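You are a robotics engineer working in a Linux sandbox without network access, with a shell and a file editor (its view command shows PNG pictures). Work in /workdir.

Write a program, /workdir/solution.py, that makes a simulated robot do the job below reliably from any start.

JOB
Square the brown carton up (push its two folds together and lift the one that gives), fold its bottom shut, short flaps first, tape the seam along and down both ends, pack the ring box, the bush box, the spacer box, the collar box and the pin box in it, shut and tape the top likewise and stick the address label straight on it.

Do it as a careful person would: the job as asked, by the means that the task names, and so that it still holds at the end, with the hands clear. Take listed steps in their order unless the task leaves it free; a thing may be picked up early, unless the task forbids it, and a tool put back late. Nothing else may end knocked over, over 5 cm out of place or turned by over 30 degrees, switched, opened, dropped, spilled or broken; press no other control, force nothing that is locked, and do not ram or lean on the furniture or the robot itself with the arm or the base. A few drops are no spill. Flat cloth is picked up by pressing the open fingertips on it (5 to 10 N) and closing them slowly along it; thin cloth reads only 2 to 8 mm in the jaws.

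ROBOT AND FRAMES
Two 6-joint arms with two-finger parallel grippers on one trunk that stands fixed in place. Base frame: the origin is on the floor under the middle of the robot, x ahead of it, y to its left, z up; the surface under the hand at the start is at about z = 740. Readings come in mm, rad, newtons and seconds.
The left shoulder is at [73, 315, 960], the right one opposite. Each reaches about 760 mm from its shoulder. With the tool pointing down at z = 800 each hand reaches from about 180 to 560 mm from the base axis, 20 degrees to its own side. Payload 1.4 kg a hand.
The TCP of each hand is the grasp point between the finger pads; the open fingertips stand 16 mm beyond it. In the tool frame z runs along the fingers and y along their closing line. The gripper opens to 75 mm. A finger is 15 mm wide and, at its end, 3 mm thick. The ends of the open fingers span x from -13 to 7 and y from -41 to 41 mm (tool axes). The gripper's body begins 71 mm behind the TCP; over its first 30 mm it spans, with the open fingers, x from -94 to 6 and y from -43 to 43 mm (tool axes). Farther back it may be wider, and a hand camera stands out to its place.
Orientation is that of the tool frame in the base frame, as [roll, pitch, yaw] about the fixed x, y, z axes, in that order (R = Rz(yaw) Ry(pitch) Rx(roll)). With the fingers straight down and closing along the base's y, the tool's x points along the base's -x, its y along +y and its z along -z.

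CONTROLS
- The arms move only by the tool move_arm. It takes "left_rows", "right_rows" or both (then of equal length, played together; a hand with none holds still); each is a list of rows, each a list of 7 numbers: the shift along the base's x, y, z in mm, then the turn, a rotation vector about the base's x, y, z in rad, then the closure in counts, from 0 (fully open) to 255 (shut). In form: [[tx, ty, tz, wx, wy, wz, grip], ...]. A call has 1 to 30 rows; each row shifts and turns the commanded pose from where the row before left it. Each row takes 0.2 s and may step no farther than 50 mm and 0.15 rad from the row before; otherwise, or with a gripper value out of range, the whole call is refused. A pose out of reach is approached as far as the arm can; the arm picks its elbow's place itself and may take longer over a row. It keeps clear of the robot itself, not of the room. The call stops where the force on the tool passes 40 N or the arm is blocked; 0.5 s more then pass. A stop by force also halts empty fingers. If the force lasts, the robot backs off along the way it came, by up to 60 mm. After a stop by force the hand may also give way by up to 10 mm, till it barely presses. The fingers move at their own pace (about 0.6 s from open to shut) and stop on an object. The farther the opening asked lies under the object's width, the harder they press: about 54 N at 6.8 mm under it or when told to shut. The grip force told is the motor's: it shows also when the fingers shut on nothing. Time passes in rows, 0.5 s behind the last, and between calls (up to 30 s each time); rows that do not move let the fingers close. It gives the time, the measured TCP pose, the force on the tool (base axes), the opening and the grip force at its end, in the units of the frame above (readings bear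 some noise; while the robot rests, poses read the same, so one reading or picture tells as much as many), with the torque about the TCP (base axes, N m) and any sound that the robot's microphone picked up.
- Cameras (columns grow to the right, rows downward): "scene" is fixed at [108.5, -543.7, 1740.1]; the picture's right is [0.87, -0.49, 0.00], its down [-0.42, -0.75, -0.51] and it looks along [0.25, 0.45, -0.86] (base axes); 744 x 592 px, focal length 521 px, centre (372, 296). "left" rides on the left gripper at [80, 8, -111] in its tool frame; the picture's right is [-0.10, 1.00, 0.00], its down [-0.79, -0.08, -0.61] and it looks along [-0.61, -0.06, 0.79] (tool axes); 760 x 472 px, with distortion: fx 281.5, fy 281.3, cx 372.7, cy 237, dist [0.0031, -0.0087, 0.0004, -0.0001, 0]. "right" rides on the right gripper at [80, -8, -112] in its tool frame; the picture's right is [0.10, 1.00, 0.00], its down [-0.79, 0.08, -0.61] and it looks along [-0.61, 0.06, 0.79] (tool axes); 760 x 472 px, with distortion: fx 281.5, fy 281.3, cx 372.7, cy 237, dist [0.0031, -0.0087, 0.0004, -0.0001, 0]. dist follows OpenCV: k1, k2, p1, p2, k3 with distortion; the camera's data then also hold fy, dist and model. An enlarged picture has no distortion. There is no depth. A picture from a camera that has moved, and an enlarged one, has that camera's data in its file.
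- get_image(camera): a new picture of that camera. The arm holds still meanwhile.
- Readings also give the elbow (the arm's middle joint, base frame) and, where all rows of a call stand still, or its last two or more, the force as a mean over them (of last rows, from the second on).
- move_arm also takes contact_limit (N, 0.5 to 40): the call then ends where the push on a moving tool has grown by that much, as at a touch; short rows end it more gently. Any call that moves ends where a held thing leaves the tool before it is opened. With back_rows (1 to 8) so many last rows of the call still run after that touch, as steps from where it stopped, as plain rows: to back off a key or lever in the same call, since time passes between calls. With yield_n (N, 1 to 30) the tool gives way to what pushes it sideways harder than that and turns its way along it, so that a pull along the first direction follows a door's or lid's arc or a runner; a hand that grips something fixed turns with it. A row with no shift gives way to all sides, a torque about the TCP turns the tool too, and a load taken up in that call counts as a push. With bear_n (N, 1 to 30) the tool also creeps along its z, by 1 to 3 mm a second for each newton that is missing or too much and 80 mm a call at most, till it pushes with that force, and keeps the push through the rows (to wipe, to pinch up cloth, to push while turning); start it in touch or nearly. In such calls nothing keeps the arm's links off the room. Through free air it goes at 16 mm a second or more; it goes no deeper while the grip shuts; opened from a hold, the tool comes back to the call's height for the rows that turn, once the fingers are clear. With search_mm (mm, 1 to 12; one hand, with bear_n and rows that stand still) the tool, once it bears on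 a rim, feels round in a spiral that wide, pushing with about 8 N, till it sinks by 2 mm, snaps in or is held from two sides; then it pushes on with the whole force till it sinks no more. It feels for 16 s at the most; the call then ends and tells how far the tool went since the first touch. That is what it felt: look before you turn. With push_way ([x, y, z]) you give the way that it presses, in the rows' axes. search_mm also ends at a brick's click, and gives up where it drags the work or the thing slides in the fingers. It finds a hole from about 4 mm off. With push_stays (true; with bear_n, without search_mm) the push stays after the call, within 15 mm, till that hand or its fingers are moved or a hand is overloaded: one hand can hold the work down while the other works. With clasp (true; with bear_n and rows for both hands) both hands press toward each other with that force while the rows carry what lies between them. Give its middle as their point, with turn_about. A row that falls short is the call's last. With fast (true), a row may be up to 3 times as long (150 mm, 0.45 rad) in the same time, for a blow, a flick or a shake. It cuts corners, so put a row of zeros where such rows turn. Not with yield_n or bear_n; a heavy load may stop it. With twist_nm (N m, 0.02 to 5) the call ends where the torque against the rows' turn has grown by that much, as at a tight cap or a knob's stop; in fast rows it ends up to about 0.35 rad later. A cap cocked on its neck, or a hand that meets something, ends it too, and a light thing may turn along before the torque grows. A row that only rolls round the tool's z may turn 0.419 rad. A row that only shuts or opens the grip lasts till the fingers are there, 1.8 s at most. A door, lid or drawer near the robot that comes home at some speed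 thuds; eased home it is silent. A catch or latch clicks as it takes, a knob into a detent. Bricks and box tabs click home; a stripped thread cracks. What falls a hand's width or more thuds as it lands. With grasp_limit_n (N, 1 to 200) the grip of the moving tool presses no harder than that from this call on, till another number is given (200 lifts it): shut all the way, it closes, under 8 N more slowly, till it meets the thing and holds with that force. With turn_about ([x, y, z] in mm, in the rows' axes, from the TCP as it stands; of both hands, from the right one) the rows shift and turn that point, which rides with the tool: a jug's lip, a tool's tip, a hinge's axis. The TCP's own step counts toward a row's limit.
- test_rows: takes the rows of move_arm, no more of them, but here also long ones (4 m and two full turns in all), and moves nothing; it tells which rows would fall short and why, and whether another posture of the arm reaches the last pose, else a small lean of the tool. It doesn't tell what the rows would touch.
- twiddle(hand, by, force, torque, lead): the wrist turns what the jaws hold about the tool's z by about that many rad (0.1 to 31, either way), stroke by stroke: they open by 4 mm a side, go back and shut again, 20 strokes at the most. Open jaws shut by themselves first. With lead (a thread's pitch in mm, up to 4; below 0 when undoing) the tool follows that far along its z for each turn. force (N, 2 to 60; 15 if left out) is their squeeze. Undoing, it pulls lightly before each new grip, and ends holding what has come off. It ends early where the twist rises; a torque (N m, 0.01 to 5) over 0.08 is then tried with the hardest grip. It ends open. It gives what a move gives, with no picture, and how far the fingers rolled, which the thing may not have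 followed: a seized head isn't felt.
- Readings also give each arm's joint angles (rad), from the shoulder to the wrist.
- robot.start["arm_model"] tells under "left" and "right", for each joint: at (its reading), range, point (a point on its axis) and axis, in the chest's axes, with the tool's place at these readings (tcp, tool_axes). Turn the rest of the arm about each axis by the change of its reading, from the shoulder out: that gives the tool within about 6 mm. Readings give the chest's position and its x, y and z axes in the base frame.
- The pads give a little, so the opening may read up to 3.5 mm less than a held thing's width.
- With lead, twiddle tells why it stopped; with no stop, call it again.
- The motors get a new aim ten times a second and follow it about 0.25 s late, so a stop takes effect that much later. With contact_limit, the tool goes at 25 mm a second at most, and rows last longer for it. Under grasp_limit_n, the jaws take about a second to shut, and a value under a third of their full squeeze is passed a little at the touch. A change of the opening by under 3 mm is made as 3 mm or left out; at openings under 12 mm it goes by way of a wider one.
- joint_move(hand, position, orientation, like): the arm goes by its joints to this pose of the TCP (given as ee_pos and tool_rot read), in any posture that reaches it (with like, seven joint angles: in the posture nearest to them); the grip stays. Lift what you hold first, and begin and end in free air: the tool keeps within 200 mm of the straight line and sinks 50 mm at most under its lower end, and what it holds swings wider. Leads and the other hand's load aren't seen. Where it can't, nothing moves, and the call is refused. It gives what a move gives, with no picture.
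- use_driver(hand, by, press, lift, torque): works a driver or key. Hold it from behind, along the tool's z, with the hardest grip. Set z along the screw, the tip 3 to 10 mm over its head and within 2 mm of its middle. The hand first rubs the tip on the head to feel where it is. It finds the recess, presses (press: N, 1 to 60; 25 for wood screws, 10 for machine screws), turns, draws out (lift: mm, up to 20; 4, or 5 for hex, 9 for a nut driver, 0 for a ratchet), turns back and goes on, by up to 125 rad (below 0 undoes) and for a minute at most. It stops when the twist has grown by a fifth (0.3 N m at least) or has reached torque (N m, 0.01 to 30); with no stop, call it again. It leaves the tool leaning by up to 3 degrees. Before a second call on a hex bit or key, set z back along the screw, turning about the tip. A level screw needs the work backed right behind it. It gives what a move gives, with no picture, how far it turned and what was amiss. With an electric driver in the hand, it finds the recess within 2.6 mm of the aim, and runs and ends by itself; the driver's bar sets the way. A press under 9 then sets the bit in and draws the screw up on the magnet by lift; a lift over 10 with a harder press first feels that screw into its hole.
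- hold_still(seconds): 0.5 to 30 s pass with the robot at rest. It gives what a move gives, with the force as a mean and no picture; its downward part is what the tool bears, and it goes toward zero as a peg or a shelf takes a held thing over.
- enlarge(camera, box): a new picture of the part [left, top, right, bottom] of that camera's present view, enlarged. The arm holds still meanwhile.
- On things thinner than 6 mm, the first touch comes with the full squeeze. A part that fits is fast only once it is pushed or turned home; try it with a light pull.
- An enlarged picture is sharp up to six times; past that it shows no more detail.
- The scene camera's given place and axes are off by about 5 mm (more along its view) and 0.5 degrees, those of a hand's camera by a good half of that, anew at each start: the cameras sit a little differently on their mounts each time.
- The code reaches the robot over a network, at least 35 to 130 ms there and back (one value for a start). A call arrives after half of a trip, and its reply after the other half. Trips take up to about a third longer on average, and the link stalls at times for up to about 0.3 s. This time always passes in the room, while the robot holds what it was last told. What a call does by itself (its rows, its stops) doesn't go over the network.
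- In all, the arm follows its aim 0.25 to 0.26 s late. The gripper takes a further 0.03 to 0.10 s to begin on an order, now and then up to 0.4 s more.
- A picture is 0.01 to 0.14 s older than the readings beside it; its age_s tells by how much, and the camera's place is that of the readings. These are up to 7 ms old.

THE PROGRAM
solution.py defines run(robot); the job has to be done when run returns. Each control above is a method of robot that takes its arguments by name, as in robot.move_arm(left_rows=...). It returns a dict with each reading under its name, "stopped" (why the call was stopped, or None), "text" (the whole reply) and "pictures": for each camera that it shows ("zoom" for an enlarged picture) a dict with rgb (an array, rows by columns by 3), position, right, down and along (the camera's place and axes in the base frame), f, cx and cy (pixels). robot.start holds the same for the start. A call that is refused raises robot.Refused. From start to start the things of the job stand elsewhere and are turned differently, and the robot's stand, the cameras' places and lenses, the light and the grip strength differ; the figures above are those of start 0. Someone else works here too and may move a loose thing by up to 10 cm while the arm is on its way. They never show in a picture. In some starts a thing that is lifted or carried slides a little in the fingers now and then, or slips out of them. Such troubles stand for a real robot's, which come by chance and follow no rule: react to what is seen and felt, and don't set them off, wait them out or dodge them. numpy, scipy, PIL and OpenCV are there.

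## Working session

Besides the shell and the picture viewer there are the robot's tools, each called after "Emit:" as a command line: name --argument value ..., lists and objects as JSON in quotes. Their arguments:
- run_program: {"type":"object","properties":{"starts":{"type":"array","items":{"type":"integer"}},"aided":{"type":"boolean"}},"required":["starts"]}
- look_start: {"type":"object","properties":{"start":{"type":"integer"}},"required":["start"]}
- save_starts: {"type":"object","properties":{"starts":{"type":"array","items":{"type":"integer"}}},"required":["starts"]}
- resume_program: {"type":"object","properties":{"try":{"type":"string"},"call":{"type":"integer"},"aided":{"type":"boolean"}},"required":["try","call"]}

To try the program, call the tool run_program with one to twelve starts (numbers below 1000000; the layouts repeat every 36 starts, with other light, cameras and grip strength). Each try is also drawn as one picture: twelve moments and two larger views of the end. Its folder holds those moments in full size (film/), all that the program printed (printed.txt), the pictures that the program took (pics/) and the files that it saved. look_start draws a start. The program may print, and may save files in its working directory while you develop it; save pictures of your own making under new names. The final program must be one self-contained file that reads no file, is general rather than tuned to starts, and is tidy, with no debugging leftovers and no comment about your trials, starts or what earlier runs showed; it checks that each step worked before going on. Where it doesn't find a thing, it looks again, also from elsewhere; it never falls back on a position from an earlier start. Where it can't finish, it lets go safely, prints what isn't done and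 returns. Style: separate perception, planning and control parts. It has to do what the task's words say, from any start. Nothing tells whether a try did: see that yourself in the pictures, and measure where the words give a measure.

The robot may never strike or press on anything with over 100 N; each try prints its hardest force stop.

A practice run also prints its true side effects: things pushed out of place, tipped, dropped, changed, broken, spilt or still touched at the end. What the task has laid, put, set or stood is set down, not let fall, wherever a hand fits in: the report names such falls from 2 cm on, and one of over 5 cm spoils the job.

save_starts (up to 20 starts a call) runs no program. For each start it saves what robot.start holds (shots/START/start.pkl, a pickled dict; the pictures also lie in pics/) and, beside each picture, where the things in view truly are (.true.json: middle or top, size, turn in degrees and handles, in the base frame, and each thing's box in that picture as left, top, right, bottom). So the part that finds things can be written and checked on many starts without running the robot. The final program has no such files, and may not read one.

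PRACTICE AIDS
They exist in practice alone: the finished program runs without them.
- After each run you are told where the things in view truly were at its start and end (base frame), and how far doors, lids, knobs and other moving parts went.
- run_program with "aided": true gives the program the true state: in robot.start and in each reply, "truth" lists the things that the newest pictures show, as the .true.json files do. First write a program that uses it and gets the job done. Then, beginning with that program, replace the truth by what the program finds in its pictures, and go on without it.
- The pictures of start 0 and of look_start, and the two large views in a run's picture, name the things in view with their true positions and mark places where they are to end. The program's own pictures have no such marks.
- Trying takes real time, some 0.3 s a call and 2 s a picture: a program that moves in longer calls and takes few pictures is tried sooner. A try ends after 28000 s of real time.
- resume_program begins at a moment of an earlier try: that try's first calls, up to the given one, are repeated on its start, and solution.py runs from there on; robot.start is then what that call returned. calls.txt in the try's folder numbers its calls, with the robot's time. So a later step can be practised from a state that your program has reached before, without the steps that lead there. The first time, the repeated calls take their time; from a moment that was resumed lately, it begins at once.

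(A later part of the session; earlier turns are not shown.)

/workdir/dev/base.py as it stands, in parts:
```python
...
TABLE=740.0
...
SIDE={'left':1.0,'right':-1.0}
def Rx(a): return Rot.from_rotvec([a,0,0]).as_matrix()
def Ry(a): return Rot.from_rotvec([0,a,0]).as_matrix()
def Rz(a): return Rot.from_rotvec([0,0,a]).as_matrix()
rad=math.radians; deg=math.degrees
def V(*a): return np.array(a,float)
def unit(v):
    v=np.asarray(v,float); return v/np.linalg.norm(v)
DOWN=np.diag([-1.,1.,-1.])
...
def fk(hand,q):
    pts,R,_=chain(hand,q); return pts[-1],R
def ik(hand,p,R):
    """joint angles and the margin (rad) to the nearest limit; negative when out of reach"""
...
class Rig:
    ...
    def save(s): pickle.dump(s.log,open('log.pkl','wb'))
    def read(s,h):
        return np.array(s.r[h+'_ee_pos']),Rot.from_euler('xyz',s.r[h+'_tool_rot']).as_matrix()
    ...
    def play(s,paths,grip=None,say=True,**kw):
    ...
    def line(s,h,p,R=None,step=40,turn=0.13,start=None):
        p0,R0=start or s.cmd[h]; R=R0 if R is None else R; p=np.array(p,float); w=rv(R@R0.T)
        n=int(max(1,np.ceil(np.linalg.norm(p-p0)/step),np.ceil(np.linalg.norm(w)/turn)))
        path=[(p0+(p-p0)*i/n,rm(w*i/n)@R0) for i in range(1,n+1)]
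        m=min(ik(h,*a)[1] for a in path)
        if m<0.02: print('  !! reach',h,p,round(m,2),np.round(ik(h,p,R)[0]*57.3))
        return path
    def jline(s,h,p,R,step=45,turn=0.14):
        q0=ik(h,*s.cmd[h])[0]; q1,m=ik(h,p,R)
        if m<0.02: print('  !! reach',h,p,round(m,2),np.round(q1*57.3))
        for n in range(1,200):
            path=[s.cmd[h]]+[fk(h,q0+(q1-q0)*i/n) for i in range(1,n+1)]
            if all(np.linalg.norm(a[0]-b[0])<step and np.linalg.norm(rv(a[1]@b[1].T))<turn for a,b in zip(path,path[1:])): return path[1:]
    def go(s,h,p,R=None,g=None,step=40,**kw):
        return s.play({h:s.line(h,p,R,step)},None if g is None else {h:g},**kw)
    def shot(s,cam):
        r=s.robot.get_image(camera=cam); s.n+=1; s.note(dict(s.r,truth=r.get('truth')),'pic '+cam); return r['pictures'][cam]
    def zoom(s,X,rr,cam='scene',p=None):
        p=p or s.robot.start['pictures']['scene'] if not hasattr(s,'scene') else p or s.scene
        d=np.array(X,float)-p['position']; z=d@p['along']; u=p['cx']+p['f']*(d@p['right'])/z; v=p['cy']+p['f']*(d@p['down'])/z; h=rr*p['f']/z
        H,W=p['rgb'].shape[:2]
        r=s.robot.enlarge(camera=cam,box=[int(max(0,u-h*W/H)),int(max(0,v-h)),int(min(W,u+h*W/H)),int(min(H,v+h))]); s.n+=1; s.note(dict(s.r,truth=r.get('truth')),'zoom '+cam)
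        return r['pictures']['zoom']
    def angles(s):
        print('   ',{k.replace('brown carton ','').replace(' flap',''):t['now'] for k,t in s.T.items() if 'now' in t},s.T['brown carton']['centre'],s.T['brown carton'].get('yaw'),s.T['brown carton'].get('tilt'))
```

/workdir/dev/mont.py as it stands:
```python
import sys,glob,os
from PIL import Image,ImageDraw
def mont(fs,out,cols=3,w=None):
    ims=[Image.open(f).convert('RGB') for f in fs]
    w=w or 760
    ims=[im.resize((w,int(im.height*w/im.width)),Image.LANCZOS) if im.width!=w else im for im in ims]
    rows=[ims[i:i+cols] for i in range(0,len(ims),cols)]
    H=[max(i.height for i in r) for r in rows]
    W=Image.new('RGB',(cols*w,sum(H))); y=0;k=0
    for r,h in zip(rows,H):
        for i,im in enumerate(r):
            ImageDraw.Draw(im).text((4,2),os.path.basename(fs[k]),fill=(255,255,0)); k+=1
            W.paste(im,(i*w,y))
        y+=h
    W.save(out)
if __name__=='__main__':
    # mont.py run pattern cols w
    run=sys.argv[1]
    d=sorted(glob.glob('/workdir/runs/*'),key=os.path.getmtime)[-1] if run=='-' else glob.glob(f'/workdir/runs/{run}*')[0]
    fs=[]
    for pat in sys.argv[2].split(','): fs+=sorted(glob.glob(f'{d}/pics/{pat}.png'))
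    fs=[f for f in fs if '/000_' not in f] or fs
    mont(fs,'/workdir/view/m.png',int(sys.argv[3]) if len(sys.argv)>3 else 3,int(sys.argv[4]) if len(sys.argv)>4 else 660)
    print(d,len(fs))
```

View /workdir/view/m.png

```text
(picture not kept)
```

```bash
cd /workdir; cat > dev/e5.py <<'E'
def tip_pose(tip,R,off): return tip-R@np.array(off,float),R
def run(robot):
    g=Rig(robot); c=np.array(g.T['brown carton']['centre']); yaw=rad(g.T['brown carton']['yaw']+90)
    Rc=Rz(yaw); c[2]=TABLE
    W=lambda x,y,z: c+Rc@V(x,y,z)
    RR=Rc@Rx(rad(20))@DOWN; oR=(-2,-38,16)
    RL=lambda lean: Rc@Rx(rad(-lean))@DOWN; oL=(-2,0,16)
    def both(l,r,step=40,**kw): return g.play({'left':g.line('left',*l,step=step),'right':g.line('right',*r,step=step)},**kw)
    both(tip_pose(W(0,140,110),RL(0),oL),tip_pose(W(0,-310,110),RR,oR),grip={'left':255,'right':0})
    both(tip_pose(W(0,140,-5),RL(0),oL),tip_pose(W(0,-310,-5),RR,oR),step=15)
    both(tip_pose(W(0,122,-3),RL(0),oL),tip_pose(W(0,-285,-3),RR,oR),step=6)
    g.shot('scene'); g.zoom(W(0,-80,60),260); g.angles()
    def at(th):
        t=rad(th); C=V(0,-120-170*math.cos(t),10+170*math.sin(t)); A=V(0,120,4); d=unit(A-C)
        pre=8*max(0,1-th/70)
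        return tip_pose(W(0,122,-3),RL(max(0,th-55)),oL),tip_pose(W(*(C+d*pre+V(0,2,-12))),RR,oR)
    def arc(a,b):
        P=[at(t) for t in np.arange(a,b+0.1,4.0)]
        g.play({'left':[p[0] for p in P],'right':[p[1] for p in P]})
    arc(2,22); g.zoom(W(0,-80,60),260); g.angles()
    arc(26,58); g.zoom(W(0,-80,60),260); g.angles()
    arc(62,90); g.zoom(W(0,-80,60),260); g.angles()
    g.go('right',g.cmd['right'][0]+Rc@V(0,-40,70),step=10); g.shot('scene'); g.zoom(W(0,-80,60),260); g.angles()
    robot.hold_still(seconds=5); g.shot('scene'); g.angles()
    g.save()
E
cat dev/base.py dev/e5.py > solution.py
```

```text
(no output)
```

Emit:
run_program --starts '[11]' --aided true

```text
start 11: the program ran to its end; ended at 20 s after 16 calls; force stops 0; side effects: order carton left is still touched; picture: runs/008_start11/film.png
truly, at the start (base frame, mm): brown carton middle [485.0, 87.0, 742.0], turned -95.0 degrees; ring box middle [343.0, 272.0, 760.0], turned -170.0 degrees; brown carton inside top [441.0, 91.0, 828.0], turned -95.0 degrees; bush box middle [356.0, 483.0, 757.0], turned -47.0 degrees; spacer box middle [665.0, 151.0, 755.0], turned -99.0 degrees; collar box middle [472.0, 352.0, 756.0], turned 52.0 degrees; pin box middle [437.0, -425.0, 754.0], turned -70.0 degrees; address label middle [628.0, 357.0, 815.0], turned -101.0 degrees; brown carton left bottom flap middle [399.0, 130.0, 749.0], turned to 0.0 degrees (shut 90.0, open 0.0); brown carton back bottom flap middle [376.0, -74.0, 752.0], turned to 0.0 degrees (shut 90.0, open 0.0); brown carton front bottom flap middle [392.0, 95.0, 742.0], turned to 0.0 degrees (shut 90.0, open 0.0); brown carton right bottom flap middle [377.0, -109.0, 745.0], turned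 to -0.0 degrees (shut 90.0, open 0.0); brown carton left wall middle [488.0, 122.0, 749.0], turned to 2.0 degrees (shut 90.0, open 0.0); brown carton back wall middle [470.0, -82.0, 752.0], turned to 178.0 degrees (shut 90.0, open 0.0); brown carton right wall middle [467.0, -117.0, 745.0], turned to 2.0 degrees (shut 90.0, open 0.0); brown carton left top flap middle [578.0, 114.0, 749.0], turned to 0.0 degrees (shut 90.0, open 0.0)
truly, at the end (base frame, mm): brown carton middle [486.0, 93.0, 742.0], turned -95.0 degrees; ring box middle [343.0, 272.0, 760.0], turned -170.0 degrees; brown carton inside top [442.0, 97.0, 828.0], turned -95.0 degrees; bush box middle [356.0, 483.0, 757.0], turned -47.0 degrees; spacer box middle [665.0, 151.0, 755.0], turned -99.0 degrees; collar box middle [472.0, 352.0, 756.0], turned 52.0 degrees; pin box middle [437.0, -425.0, 754.0], turned -70.0 degrees; address label middle [628.0, 357.0, 815.0], turned -101.0 degrees; brown carton left wall middle [490.0, 128.0, 749.0], turned to 2.0 degrees (shut 90.0, open 0.0); brown carton left bottom flap middle [400.0, 136.0, 749.0], turned to 0.0 degrees (shut 90.0, open 0.0); brown carton left top flap middle [579.0, 119.0, 749.0], turned to 0.0 degrees (shut 90.0, open 0.0); brown carton front bottom flap middle [393.0, 101.0, 742.0], turned to 0.0 degrees (shut 90.0, open 0.0); brown carton front top flap middle [580.0, 84.0, 742.0], turned to 0.0 degrees (shut 90.0, open 0.0); brown carton back wall middle [470.0, -77.0, 752.0], turned to 178.0 degrees (shut 90.0, open 0.0); label feeder middle [653.0, 352.0, 777.0], turned -101.0 degrees; brown carton back bottom flap middle [377.0, -68.0, 752.0], turned to 0.0 degrees (shut 90.0, open 0.0)
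truly, parts that move: brown carton left bottom flap turns from 90 (shut) to 0 (open) degrees: 0 at the start, 0 to 0 on the way, 0 at the end; brown carton back bottom flap turns from 90 (shut) to 0 (open) degrees: 0 at the start, 0 to 0 on the way, 0 at the end; brown carton front bottom flap turns from 90 (shut) to 0 (open) degrees: 0 at the start, 0 to 0 on the way, 0 at the end; brown carton right bottom flap turns from 90 (shut) to 0 (open) degrees: -0 at the start, -0 to -0 on the way, -0 at the end; brown carton left wall turns from 90 (shut) to 0 (open) degrees: 2 at the start, 2 to 2 on the way, 2 at the end; brown carton back wall turns from 90 (shut) to 0 (open) degrees: 178 at the start, 178 to 178 on the way, 178 at the end; brown carton right wall turns from 90 (shut) to 0 (open) degrees: 2 at the start, 2 to 2 on the way, 2 at the end; brown carton left top flap turns from 90 (shut) to 0 (open) degrees: 0 at the start, 0 to 0 on the way, 0 at the end
 2.0, 'back wall': 178.0, 'right wall': 2.0, 'left top': 0.0, 'right top': -0.0, 'back top': 0.0} [485.0, 87.0, 742.0] -95.0 0
6 t 7.7 left 6 at [497.9 211.8 762.7] err [4.3 3.1 9.7] [-0.  -1.2 -0.2] F [-3.8, 1.4, 2.2] gap 0.0  
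6 t 7.7 right 6 at [ 458.3 -156.   813.1] err [ -3.8  -4.1 -15.7] [-0.5  0.8  0.4] F [-1.5, -0.8, -3.5] gap 75.0  
    {'left bottom': 0.0, 'back bottom': 0.0, 'front bottom': 0.0, 'right bottom': -0.0, 'left wall': 2.0, 'back wall': 178.0, 'right wall': 2.0, 'left top': 0.0, 'right top': -0.0, 'back top': 0.0} [486.0, 93.0, 742.0] -95.0 0
8 t 10.4 left 9 at [497.8 208.  762.8] err [ 4.1 -1.5  9.8] [ 0.7 -1.2  0.1] F [1.1, -0.8, 2.2] gap 0.0  
8 t 10.4 right 9 at [466.  -89.4 904.2] err [-1.6 -0.6 -5.4] [0.4 0.3 0.6] F [-7.2, -2.7, -2.5] gap 75.0  
    {'left bottom': 0.0, 'back bottom': 0.0, 'front bottom': 0.0, 'right bottom': -0.0, 'left wall': 2.0, 'back wall': 178.0, 'right wall': 2.0, 'left top': 0.0, 'right top': -0.0, 'back top': 0.0, 'front top': 0.0} [486.0, 93.0, 742.0] -95.0 0
  !! SHORT ['right hand out of reach, approached as far as the arm can: row 8 (row 8: joint 4 at its end (1 is at the shoulder); short by 6.0 mm and 0.0 rad)']
10 t 12.7 left 8 at [495.3 220.8 757.7] err [0.9 2.9 7.6] [ 2.1 -0.3  0.7] F [-11.3, -0.6, 3.8] gap 0.0 short 
10 t 12.7 right 8 at [478.3  -4.9 948. ] err [ 2.9 -4.6 12. ] [ 1.9 -2.3  0.7] F [-5.9, -3.2, 0.0] gap 75.0 short 
    {'left bottom': 0.0, 'back bottom': 0.0, 'front bottom': 0.0, 'right bottom': -0.0, 'left wall': 2.0, 'back wall': 178.0, 'right wall': 2.0, 'left top': 0.0, 'right top': -0.0, 'back top': 0.0, 'front top': 0.0} [486.0, 93.0, 742.0] -95.0 0
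  !! reach right [ 474.8  -44.7 1018. ] -0.18 [23. 58. 14. 96. 71. 29.]
  !! SHORT ['right hand out of reach, approached as far as the arm can: row 3 (row 3: joint 4 at its end (1 is at the shoulder); short by 10.0 mm and 0.0 rad)']
12 t 14.0 right 9 at [465.  -14.9 932.9] err [ -9.8  29.8 -85.1] [-2.7  5.1 -0.4] F [3.8, 2.2, -2.5] gap 75.0 short 
    {'left bottom': 0.0, 'back bottom': 0.0, 'front bottom': 0.0, 'right bottom': -0.0, 'left wall': 2.0, 'back wall': 178.0, 'right wall': 2.0, 'left top': 0.0, 'right top': -0.0, 'back top': 0.0, 'front top': 0.0} [486.0, 93.0, 742.0] -95.0 0
    {'left bottom': 0.0, 'back bottom': 0.0, 'front bottom': 0.0, 'right bottom': -0.0, 'left wall': 2.0, 'back wall': 178.0, 'right wall': 2.0, 'left top': 0.0, 'right top': -0.0, 'back top': 0.0, 'front top': 0.0} [486.0, 93.0, 742.0] -95.0 0
```

```bash
cd /workdir; d=$(ls -d runs/*|tail -1); cat $d/printed.txt;  python3 dev/mont.py - '*zoom,*scene' 3 620
```

```text
1 t 2.0 left 7 at [497.2 228.8 867.7] err [2.  2.2 1.7] [ 0.1 -0.9  1.2] F [-11.2, 1.8, -0.2] gap 0.0  
1 t 2.0 right 7 at [ 451.4 -195.2  879. ] err [-7.2 -3.7  1. ] [-2.   1.  -1.7] F [-7.9, -1.6, -0.8] gap 75.0  
2 t 4.2 left 8 at [499.4 228.  763.9] err [ 4.2  1.4 12.9] [ 0.1 -0.9  0.7] F [-1.2, 0.2, 2.2] gap 0.0  
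2 t 4.2 right 8 at [ 461.1 -193.5  773.1] err [ 2.5 -2.  10.1] [-0.8 -0.4 -0.7] F [0.8, 0.1, 2.1] gap 75.0  
3 t 5.7 left 5 at [498.  211.9 762.9] err [4.4 3.2 9.9] [-0.  -1.2 -0.2] F [-4.2, 2.1, 2.4] gap 0.0  
3 t 5.7 right 5 at [ 458.  -171.4  770. ] err [-2.8 -4.8  5. ] [-0.5 -0.2  0.4] F [-7.8, -1.8, 2.0] gap 75.0  
    {'left bottom': 0.0, 'back bottom': 0.0, 'front bottom': 0.0, 'right bottom': -0.0, 'left wall': 2.0, 'back wall': 178.0, 'right wall': 2.0, 'left top': 0.0, 'right top': -0.0, 'back top': 0.0} [485.0, 87.0, 742.0] -95.0 0
6 t 7.7 left 6 at [497.9 211.8 762.7] err [4.3 3.1 9.7] [-0.  -1.2 -0.2] F [-3.8, 1.4, 2.2] gap 0.0  
6 t 7.7 right 6 at [ 458.3 -156.   813.1] err [ -3.8  -4.1 -15.7] [-0.5  0.8  0.4] F [-1.5, -0.8, -3.5] gap 75.0  
    {'left bottom': 0.0, 'back bottom': 0.0, 'front bottom': 0.0, 'right bottom': -0.0, 'left wall': 2.0, 'back wall': 178.0, 'right wall': 2.0, 'left top': 0.0, 'right top': -0.0, 'back top': 0.0} [486.0, 93.0, 742.0] -95.0 0
8 t 10.4 left 9 at [497.8 208.  762.8] err [ 4.1 -1.5  9.8] [ 0.7 -1.2  0.1] F [1.1, -0.8, 2.2] gap 0.0  
8 t 10.4 right 9 at [466.  -89.4 904.2] err [-1.6 -0.6 -5.4] [0.4 0.3 0.6] F [-7.2, -2.7, -2.5] gap 75.0  
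    {'left bottom': 0.0, 'back bottom': 0.0, 'front bottom': 0.0, 'right bottom': -0.0, 'left wall': 2.0, 'back wall': 178.0, 'right wall': 2.0, 'left top': 0.0, 'right top': -0.0, 'back top': 0.0, 'front top': 0.0} [486.0, 93.0, 742.0] -95.0 0
  !! SHORT ['right hand out of reach, approached as far as the arm can: row 8 (row 8: joint 4 at its end (1 is at the shoulder); short by 6.0 mm and 0.0 rad)']
10 t 12.7 left 8 at [495.3 220.8 757.7] err [0.9 2.9 7.6] [ 2.1 -0.3  0.7] F [-11.3, -0.6, 3.8] gap 0.0 short 
10 t 12.7 right 8 at [478.3  -4.9 948. ] err [ 2.9 -4.6 12. ] [ 1.9 -2.3  0.7] F [-5.9, -3.2, 0.0] gap 75.0 short 
    {'left bottom': 0.0, 'back bottom': 0.0, 'front bottom': 0.0, 'right bottom': -0.0, 'left wall': 2.0, 'back wall': 178.0, 'right wall': 2.0, 'left top': 0.0, 'right top': -0.0, 'back top': 0.0, 'front top': 0.0} [486.0, 93.0, 742.0] -95.0 0
  !! reach right [ 474.8  -44.7 1018. ] -0.18 [23. 58. 14. 96. 71. 29.]
  !! SHORT ['right hand out of reach, approached as far as the arm can: row 3 (row 3: joint 4 at its end (1 is at the shoulder); short by 10.0 mm and 0.0 rad)']
12 t 14.0 right 9 at [465.  -14.9 932.9] err [ -9.8  29.8 -85.1] [-2.7  5.1 -0.4] F [3.8, 2.2, -2.5] gap 75.0 short 
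    {'left bottom': 0.0, 'back bottom': 0.0, 'front bottom': 0.0, 'right bottom': -0.0, 'left wall': 2.0, 'back wall': 178.0, 'right wall': 2.0, 'left top': 0.0, 'right top': -0.0, 'back top': 0.0, 'front top': 0.0} [486.0, 93.0, 742.0] -95.0 0
    {'left bottom': 0.0, 'back bottom': 0.0, 'front bottom': 0.0, 'right bottom': -0.0, 'left wall': 2.0, 'back wall': 178.0, 'right wall': 2.0, 'left top': 0.0, 'right top': -0.0, 'back top': 0.0, 'front top': 0.0} [486.0, 93.0, 742.0] -95.0 0
/workdir/runs/008_start11 8
```

View /workdir/view/m.png

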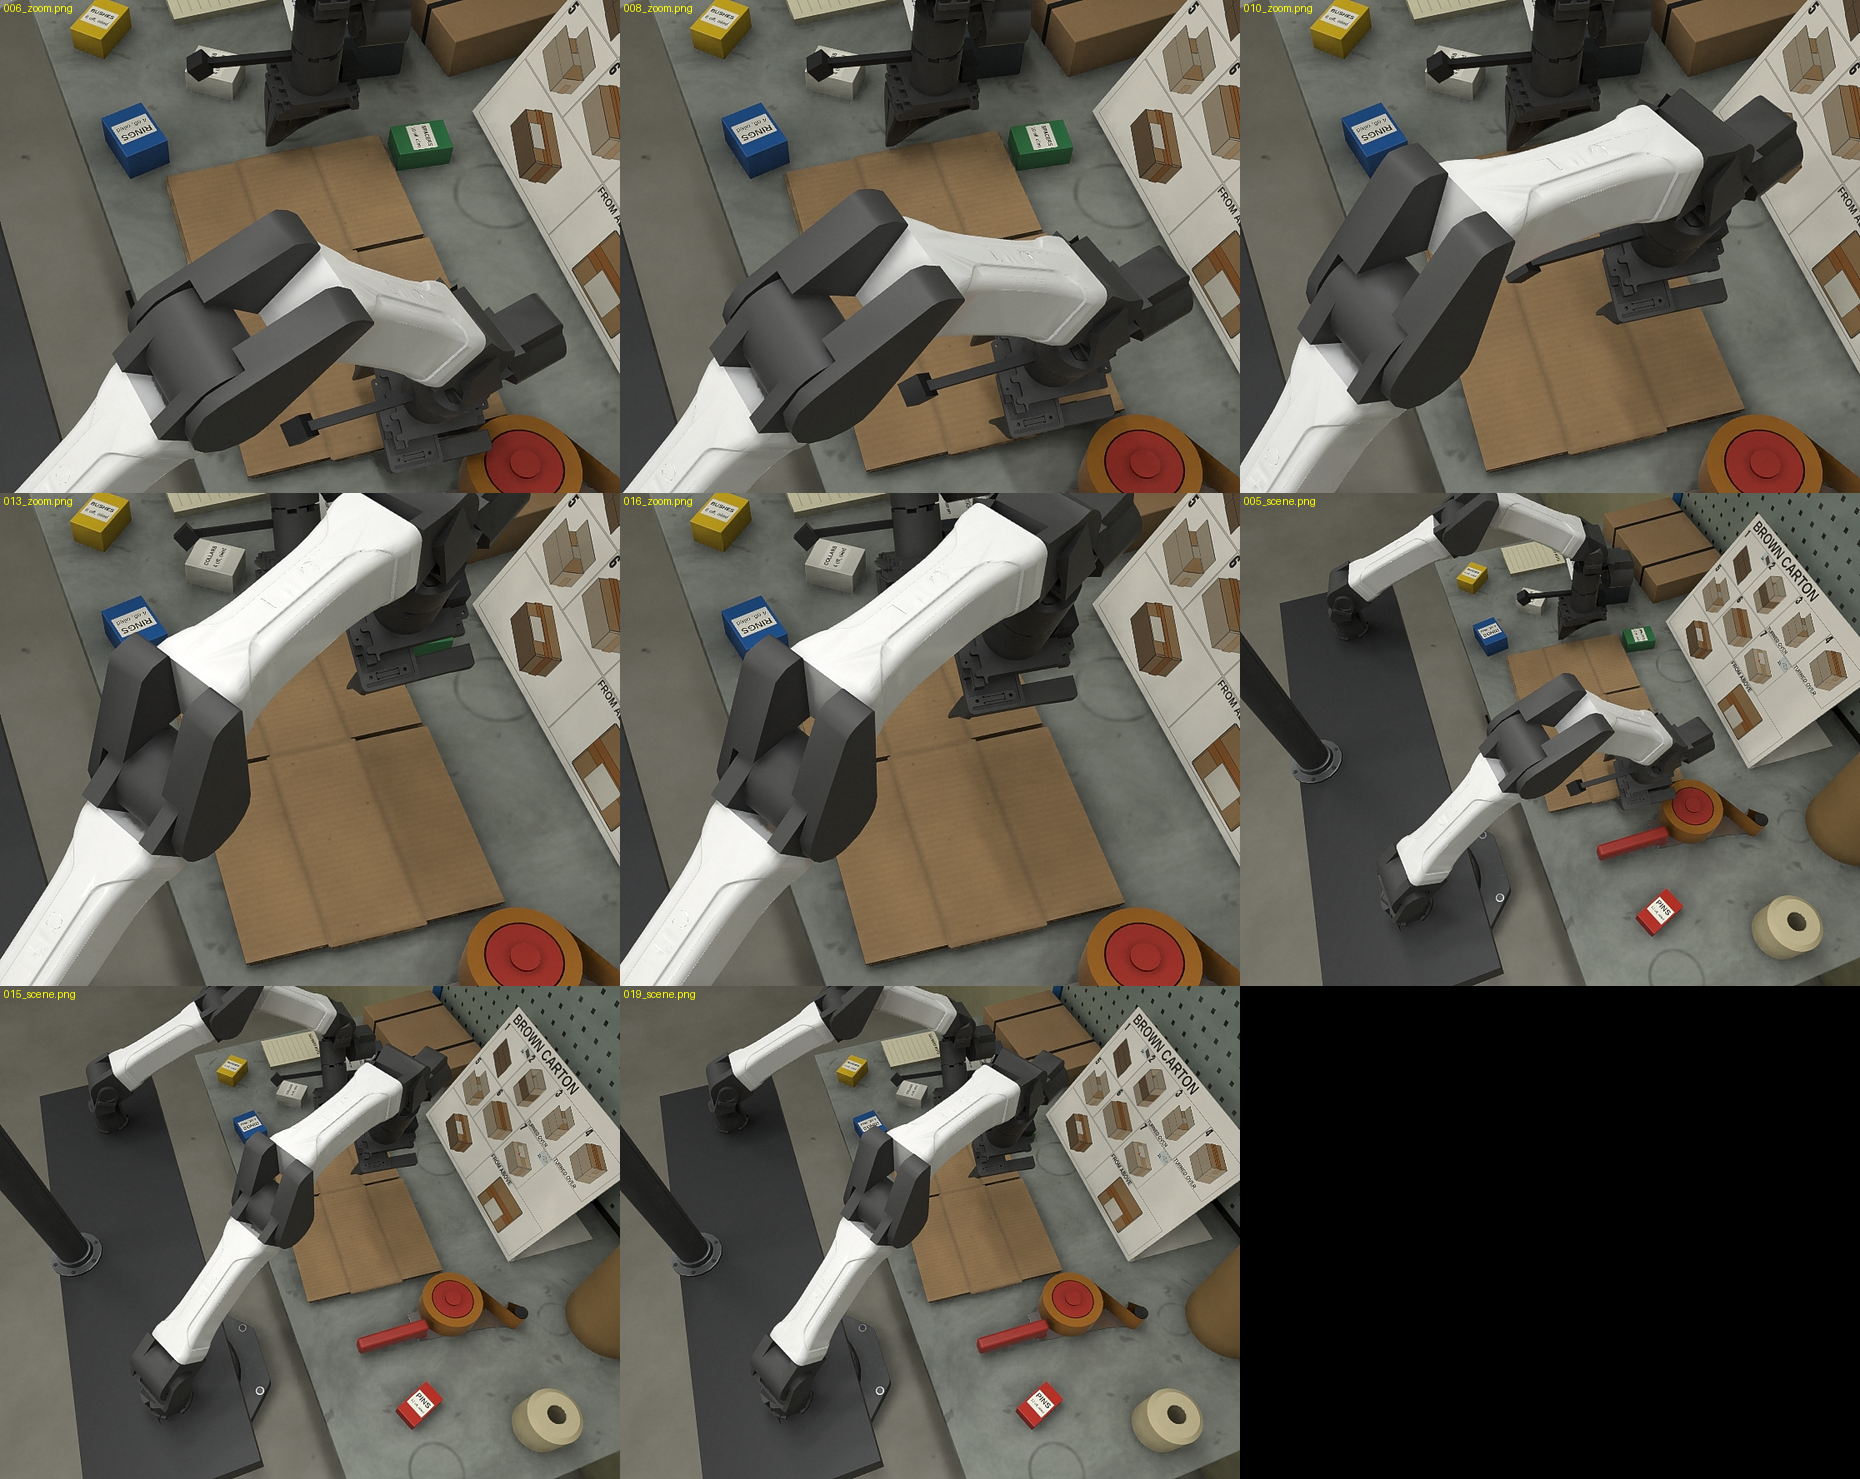

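```bash
cd /workdir; cat > dev/e6.py <<'E'
def run(robot):
    g=Rig(robot); rng=np.random.default_rng(2)
    g.play({h:g.jline(h,V(330,300*SIDE[h],980),Ry(-0.5)@DOWN) for h in SIDE},say=False)
    q0={h:ik(h,*g.cmd[h])[0] for h in SIDE}
    for k in range(22):
        tg={}
        for h,s in SIDE.items():
            while True:
                q=q0[h]+rng.uniform(-1,1,6)*V(.3,.5,.5,.5,.5,.8) if k%2==0 else ik(h,*g.cmd[h])[0]+rng.uniform(-1,1,6)*0.08
                p,R=fk(h,q)
                if ik(h,p,R)[1]>0.1 and 880<p[2]<1150 and 300<p[0]<520 and s*p[1]>150: break
            tg[h]=g.jline(h,p,R,step=25,turn=0.08)
        g.play(tg,say=False)
        if k%4==0: g.play({h:[g.cmd[h]]*3 for h in SIDE},say=False)
    g.save()
E
cat dev/base.py dev/e6.py > solution.py
cat > dev/t6.py <<'E'
exec(open('/workdir/dev/base.py').read())
import sys
np.set_printoptions(precision=2)
L=pickle.load(open(sys.argv[1]+'/log.pkl','rb'))
for h in SIDE:
    prev=None
    for e in L:
        q=np.array(e['r'][h+'_joint angles'])[[0,1,3,4,5,6]]; qc=ik(h,*e['cmd'][h])[0]
        if prev is not None:
            print(h[0],' '.join('%6.1f/%5.2f'%(a,b) for a,b in zip(np.degrees(qc-prev),np.degrees(q-qc))),e['r'][h+'_force'],e['r'][h+'_moment'])
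        prev=qc
E
```

```text
(no output)
```

Emit:
run_program --starts '[11]' --aided true

```text
start 11: the program ran to its end; ended at 53 s after 29 calls; force stops 0; side effects: none; picture: runs/009_start11/film.png
truly, at the start (base frame, mm): brown carton middle [485.0, 87.0, 742.0], turned -95.0 degrees; ring box middle [343.0, 272.0, 760.0], turned -170.0 degrees; brown carton inside top [441.0, 91.0, 828.0], turned -95.0 degrees; bush box middle [356.0, 483.0, 757.0], turned -47.0 degrees; spacer box middle [665.0, 151.0, 755.0], turned -99.0 degrees; collar box middle [472.0, 352.0, 756.0], turned 52.0 degrees; pin box middle [437.0, -425.0, 754.0], turned -70.0 degrees; address label middle [628.0, 357.0, 815.0], turned -101.0 degrees; brown carton left bottom flap middle [399.0, 130.0, 749.0], turned to 0.0 degrees (shut 90.0, open 0.0); brown carton back bottom flap middle [376.0, -74.0, 752.0], turned to 0.0 degrees (shut 90.0, open 0.0); brown carton front bottom flap middle [392.0, 95.0, 742.0], turned to 0.0 degrees (shut 90.0, open 0.0); brown carton right bottom flap middle [377.0, -109.0, 745.0], turned to -0.0 degrees (shut 90.0, open 0.0); brown carton left wall middle [488.0, 122.0, 749.0], turned to 2.0 degrees (shut 90.0, open 0.0); brown carton back wall middle [470.0, -82.0, 752.0], turned to 178.0 degrees (shut 90.0, open 0.0); brown carton right wall middle [467.0, -117.0, 745.0], turned to 2.0 degrees (shut 90.0, open 0.0); brown carton left top flap middle [578.0, 114.0, 749.0], turned to 0.0 degrees (shut 90.0, open 0.0)
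truly, at the end (base frame, mm): brown carton middle [485.0, 87.0, 742.0], turned -95.0 degrees; ring box middle [343.0, 272.0, 760.0], turned -170.0 degrees; bush box middle [356.0, 483.0, 757.0], turned -47.0 degrees; spacer box middle [665.0, 151.0, 755.0], turned -99.0 degrees; collar box middle [472.0, 352.0, 756.0], turned 52.0 degrees; pin box middle [437.0, -425.0, 754.0], turned -70.0 degrees; address label middle [628.0, 357.0, 815.0], turned -101.0 degrees; brown carton left bottom flap middle [399.0, 130.0, 749.0], turned to 0.0 degrees (shut 90.0, open 0.0); brown carton front bottom flap middle [392.0, 95.0, 742.0], turned to 0.0 degrees (shut 90.0, open 0.0); brown carton left wall middle [488.0, 122.0, 749.0], turned to 2.0 degrees (shut 90.0, open 0.0); delivery note pad middle [530.0, 520.0, 746.0], turned -93.0 degrees; label feeder middle [653.0, 352.0, 777.0], turned -101.0 degrees; brown carton left top flap middle [578.0, 114.0, 749.0], turned to 0.0 degrees (shut 90.0, open 0.0); brown carton right bottom flap middle [377.0, -109.0, 745.0], turned to -0.0 degrees (shut 90.0, open 0.0); red tape gun middle [530.0, -289.0, 769.0], turned -3.0 degrees; brown carton back bottom flap middle [376.0, -74.0, 752.0], turned to 0.0 degrees (shut 90.0, open 0.0)
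truly, parts that move: brown carton left bottom flap turns from 90 (shut) to 0 (open) degrees: 0 at the start, 0 to 0 on the way, 0 at the end; brown carton back bottom flap turns from 90 (shut) to 0 (open) degrees: 0 at the start, 0 to 0 on the way, 0 at the end; brown carton front bottom flap turns from 90 (shut) to 0 (open) degrees: 0 at the start, 0 to 0 on the way, 0 at the end; brown carton right bottom flap turns from 90 (shut) to 0 (open) degrees: -0 at the start, -0 to -0 on the way, -0 at the end; brown carton left wall turns from 90 (shut) to 0 (open) degrees: 2 at the start, 2 to 2 on the way, 2 at the end; brown carton back wall turns from 90 (shut) to 0 (open) degrees: 178 at the start, 178 to 178 on the way, 178 at the end; brown carton right wall turns from 90 (shut) to 0 (open) degrees: 2 at the start, 2 to 2 on the way, 2 at the end; brown carton left top flap turns from 90 (shut) to 0 (open) degrees: 0 at the start, 0 to 0 on the way, 0 at the end
```

```bash
cd /workdir; d=$(ls -d runs/*|tail -1); python3 dev/t6.py $d
```

```text
l   -8.4/ 0.40  -20.5/ 0.76   14.5/-0.81  -22.4/ 0.70   -0.3/ 0.41   -8.1/ 0.40 [4.5, -2.0, 4.6] [0.01, 0.11, 0.1]
l   -8.2/ 0.40  -11.5/ 0.90   18.0/-1.22  -23.4/ 2.20    5.7/-0.85   21.0/-1.24 [4.4, -0.5, 2.7] [-0.04, 0.09, -0.09]
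l    0.0/ 0.29    0.0/ 0.73    0.0/-1.05    0.0/ 1.17    0.0/-0.62    0.0/-0.33 [4.0, 0.3, 3.3] [-0.04, 0.15, -0.08]
l   -1.0/-0.04   -2.9/ 0.68   -1.4/ 0.19    0.1/ 1.01    3.6/-1.12    2.5/-0.68 [1.3, -2.0, -1.7] [-0.03, 0.11, -0.08]
l   20.5/-0.44   14.3/-0.79   -5.6/ 1.22   14.1/-1.07   -8.0/ 0.59  -49.5/ 0.80 [-5.5, 1.9, -3.0] [0.02, -0.12, 0.08]
l   -3.7/ 0.37   -0.5/-0.34   -0.1/ 0.93    1.1/-0.80    0.0/ 0.44    4.0/-0.97 [-4.0, 0.0, -3.3] [0.06, -0.08, -0.04]
l    8.9/-0.29   -2.5/ 0.65  -21.3/ 1.06  -17.7/ 1.62   -7.7/ 0.84    9.7/-0.73 [-0.1, 0.2, -3.7] [0.13, 0.11, 0.03]
l    0.0/-0.18    0.0/ 0.59    0.0/ 1.00    0.0/ 1.45    0.0/ 0.84    0.0/-0.44 [0.4, 1.2, -3.2] [0.1, 0.06, 0.01]
l    3.7/-0.38    3.4/-0.88    2.7/-0.72   -4.1/ 1.54    4.4/-1.07    1.1/-0.46 [0.2, 1.0, 2.4] [0.07, 0.1, -0.07]
l   -5.0/ 0.44  -14.9/ 0.72   15.8/-0.91   21.9/-1.08   13.3/-0.81  -26.6/ 1.14 [2.6, -2.9, 3.2] [-0.1, -0.08, 0.02]
l    4.1/-0.49   -3.2/ 0.57    0.2/-0.96    1.6/-1.22   -0.1/-0.35    3.8/-1.10 [2.7, 0.7, 3.2] [0.05, -0.09, -0.06]
l  -30.0/ 0.45   16.3/-0.71  -26.5/ 1.33   23.5/-1.24   -4.7/ 0.59   14.2/-0.40 [-4.1, -1.4, -6.8] [0.1, -0.07, -0.03]
l    0.0/ 0.45    0.0/-0.71    0.0/ 1.33    0.0/-1.02    0.0/ 0.54    0.0/-0.34 [-4.0, -2.7, -5.9] [0.11, -0.08, 0.0]
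l    4.5/-0.26    4.2/-0.89    4.5/-0.45   -2.3/ 0.69    0.9/-0.31   -0.6/ 0.47 [-0.6, 1.6, 2.6] [-0.1, 0.08, 0.0]
l   -9.5/ 0.24    4.3/-0.67   13.4/-1.02  -29.5/ 1.19   -6.0/ 0.39   13.5/-0.46 [0.0, -2.2, 3.5] [0.08, 0.13, -0.06]
l    1.1/-0.21   -3.1/ 0.97   -2.2/ 0.92   -3.1/ 1.45   -2.9/ 0.76   -1.8/ 0.68 [0.6, 0.4, -3.3] [0.02, 0.13, 0.05]
l   -0.9/ 0.33   -2.6/ 0.98  -11.3/ 1.06   14.3/-1.19  -14.5/ 1.24   44.8/-1.70 [0.8, -0.5, -4.8] [0.14, -0.06, 0.03]
l    0.0/ 0.27    0.0/ 0.98    0.0/ 0.94    0.0/-0.79    0.0/ 0.78    0.0/-0.38 [1.0, -0.9, -3.2] [0.1, -0.06, 0.03]
l   -1.4/ 0.38   -0.1/ 0.88   -3.9/ 1.10   -1.7/ 0.83    2.1/-0.60   -3.6/ 0.71 [0.0, -1.4, -4.5] [-0.08, 0.06, 0.02]
l   16.3/-0.36    7.9/-0.74   20.4/-0.79   -5.6/ 1.26   11.2/-0.93  -12.2/ 1.04 [-0.2, 0.0, 2.6] [-0.03, 0.09, 0.02]
l   -4.1/ 0.19    0.4/-0.74    1.6/-0.92   -3.4/ 1.39    1.0/-0.61   -3.3/ 0.87 [-1.3, -0.2, 4.1] [-0.12, 0.12, -0.01]
l   12.1/-0.43  -12.1/ 0.52  -16.7/ 1.25   25.3/-0.91   -0.2/-0.27  -34.3/ 0.66 [0.6, 1.4, -5.0] [-0.07, -0.07, 0.02]
l    0.0/-0.43    0.0/ 0.52    0.0/ 1.25    0.0/-0.91    0.0/-0.27    0.0/ 0.66 [0.0, 1.1, -4.4] [-0.04, -0.08, 0.12]
l    0.4/-0.17    4.1/-0.63    3.3/-0.99   -2.3/ 1.14    3.8/-0.87   -0.9/ 0.78 [0.3, 1.1, 1.9] [-0.02, 0.09, 0.03]
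l  -23.2/ 0.37  -11.2/ 0.82   23.2/-1.02  -35.9/ 2.03  -27.8/ 1.18   32.6/-1.27 [4.3, 1.1, 3.2] [0.05, 0.13, 0.03]
l   -2.6/ 0.25   -0.4/ 0.84   -3.2/ 1.35    3.9/-1.28    1.4/-0.69   -3.7/ 1.13 [1.5, -0.7, -4.1] [-0.03, -0.07, 0.0]
l   20.4/-0.41   29.7/-1.04  -29.8/ 1.21   37.8/-1.78   43.2/-1.83   19.0/-1.01 [-5.4, 1.7, -3.1] [-0.04, -0.02, -0.04]
l    0.0/-0.13    0.0/-0.93    0.0/ 1.10    0.0/-0.57    0.0/-0.45    0.0/-0.44 [-6.7, 1.7, -4.1] [-0.05, -0.06, -0.13]
l    1.5/-0.54   -3.8/ 1.00    0.7/ 0.12   -1.4/ 0.80    1.9/-1.01   -4.2/ 1.04 [3.7, 0.4, -0.1] [-0.07, 0.03, 0.08]
r  -46.5/ 0.40  -39.0/ 0.99   45.5/-1.44  -35.0/ 3.00    0.6/ 0.01  -45.7/ 2.58 [3.6, -0.2, 4.0] [0.1, 0.07, -0.02]
r   -2.3/ 0.20    9.7/-0.75   -4.4/ 1.21    7.6/-0.85   26.8/-1.96   16.8/-1.20 [-6.1, 0.0, -4.7] [0.08, -0.08, 0.11]
r    0.0/ 0.20    0.0/-0.75    0.0/ 1.21    0.0/-0.62    0.0/-0.87    0.0/-0.68 [-5.6, -0.7, -3.5] [0.08, -0.07, 0.08]
r   -1.7/ 0.37    3.9/-1.03   -0.3/ 1.25    1.8/-0.80   -3.6/ 0.89   -3.6/ 0.94 [-6.5, 0.8, -2.9] [-0.06, -0.09, -0.08]
r   -7.3/ 0.28  -31.9/ 0.52   10.6/-1.08  -31.6/ 1.81  -50.7/ 1.51   17.4/-1.13 [3.8, 0.1, 4.4] [-0.09, 0.13, -0.03]
r    2.3/-0.12    0.7/-0.17    1.1/-0.73    0.1/ 1.07    4.3/-0.63   -2.5/ 0.68 [0.8, -1.8, 4.1] [0.12, 0.17, 0.07]
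r   11.2/-0.05   33.1/-0.65  -32.0/ 1.25    4.1/-0.95   20.8/-0.32  -12.6/ 0.75 [-6.5, -1.1, -5.8] [0.12, -0.08, 0.02]
r    0.0/-0.05    0.0/-0.65    0.0/ 1.25    0.0/-0.95    0.0/-0.32    0.0/ 0.75 [-5.5, -1.0, -6.2] [0.13, -0.11, 0.05]
r   -3.8/ 0.42   -2.2/ 1.19    1.1/ 0.26   -1.0/-0.01   -0.5/ 0.17    2.8/-1.18 [3.2, 0.8, -1.8] [-0.01, -0.02, 0.05]
r   17.9/ 0.14  -26.6/-0.14   10.1/-0.66   14.7/-1.45   -8.8/ 1.25   -4.4/ 0.93 [2.8, -0.1, 4.7] [0.03, -0.13, -0.11]
r    4.2/-0.27   -4.5/ 0.24    2.7/-1.02    2.1/-1.36    3.7/-1.35   -2.1/ 1.14 [1.2, -0.6, 3.6] [0.13, -0.11, -0.04]
r   -7.0/ 0.31   43.9/-0.98   -7.8/ 1.58  -17.5/ 1.76    4.1/-0.83   -2.8/ 0.74 [-6.4, -1.6, -3.8] [0.09, 0.15, -0.04]
r    0.0/ 0.20    0.0/-0.87    0.0/ 1.47    0.0/ 1.07    0.0/-0.83    0.0/ 0.68 [-6.9, -1.1, -2.9] [0.07, 0.14, -0.07]
r   -2.5/ 0.48   -4.0/ 0.82   -3.0/ 1.53   -1.3/ 0.94   -3.8/ 1.11   -3.2/ 1.08 [-1.3, 0.8, -4.5] [0.01, 0.14, -0.1]
r   -5.6/ 0.54    2.6/-0.94   13.5/-0.71   29.5/-1.31   -8.5/ 0.99   34.6/-1.25 [-0.4, 0.8, 3.6] [-0.11, -0.14, 0.07]
r    3.0/-0.13   -0.4/-0.55   -2.0/ 1.22   -0.7/-0.05   -2.1/ 0.95    2.1/-0.64 [-5.0, -1.4, -2.3] [-0.08, -0.06, 0.02]
r  -15.2/ 0.38    1.1/-0.92  -11.9/ 1.25  -11.6/ 0.94   15.0/-0.64  -23.3/ 0.68 [-8.2, 1.0, -4.3] [0.11, 0.08, 0.01]
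r    0.0/ 0.38    0.0/-0.92    0.0/ 1.25    0.0/ 0.94    0.0/-0.64    0.0/ 0.62 [-7.6, 1.9, -3.4] [0.08, 0.09, 0.0]
r   -0.3/ 0.33   -2.4/ 0.86   -3.1/ 1.85   -3.5/ 0.98    2.9/-0.83    1.7/-0.80 [-1.0, 0.7, -3.2] [0.05, 0.13, 0.11]
r   -6.9/ 0.45   -9.9/ 0.59    3.0/-0.56   28.7/-1.08   -4.7/ 0.82    4.8/-0.58 [5.8, -1.0, 3.5] [-0.11, -0.08, 0.05]
r   -1.8/ 0.41   -1.2/ 0.91    1.1/-0.97   -3.4/ 1.39   -2.9/ 1.24    2.6/-1.04 [5.4, -1.5, 3.5] [-0.08, 0.15, 0.04]
r   -0.9/ 0.34   11.4/-1.02    6.3/-0.95  -36.7/ 2.14   12.7/-1.05  -55.5/ 2.01 [1.4, 1.3, 3.6] [0.19, 0.11, -0.02]
r    0.0/ 0.34    0.0/-1.02    0.0/-0.61    0.0/ 1.05    0.0/-0.42    0.0/ 0.69 [1.1, 0.5, 3.4] [0.14, 0.07, -0.01]
r    0.2/ 0.24   -1.6/ 0.47    4.6/-0.43   -1.8/ 1.10    2.2/-0.71    1.1/-0.29 [6.0, -1.3, 1.9] [0.08, 0.15, 0.06]
r   29.6/-0.12  -25.2/ 0.37   17.6/-0.83    6.7/-0.92  -19.9/ 0.95   23.8/-0.28 [5.6, -0.8, 1.5] [-0.07, -0.15, 0.0]
r   -2.8/ 0.80    3.0/-0.76   -1.2/ 0.23   -2.2/ 1.40   -4.4/ 2.00    1.6/-0.63 [-1.7, 1.4, -0.9] [-0.1, 0.09, 0.0]
r    0.3/ 0.49   -6.9/ 0.34  -23.1/ 1.33   17.1/-1.01   23.8/-0.24   31.6/-0.54 [0.1, -0.7, -5.0] [-0.03, -0.1, 0.11]
r    0.0/ 0.38    0.0/ 0.34    0.0/ 1.21    0.0/-1.01    0.0/-0.24    0.0/-0.37 [-0.1, 0.0, -5.4] [0.03, -0.14, 0.09]
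r   -3.0/ 0.65    3.9/-0.44   -0.9/ 1.38    0.2/-0.89   -0.3/ 0.02   -1.5/ 0.98 [-3.0, 0.0, -6.2] [0.08, -0.11, -0.03]
```

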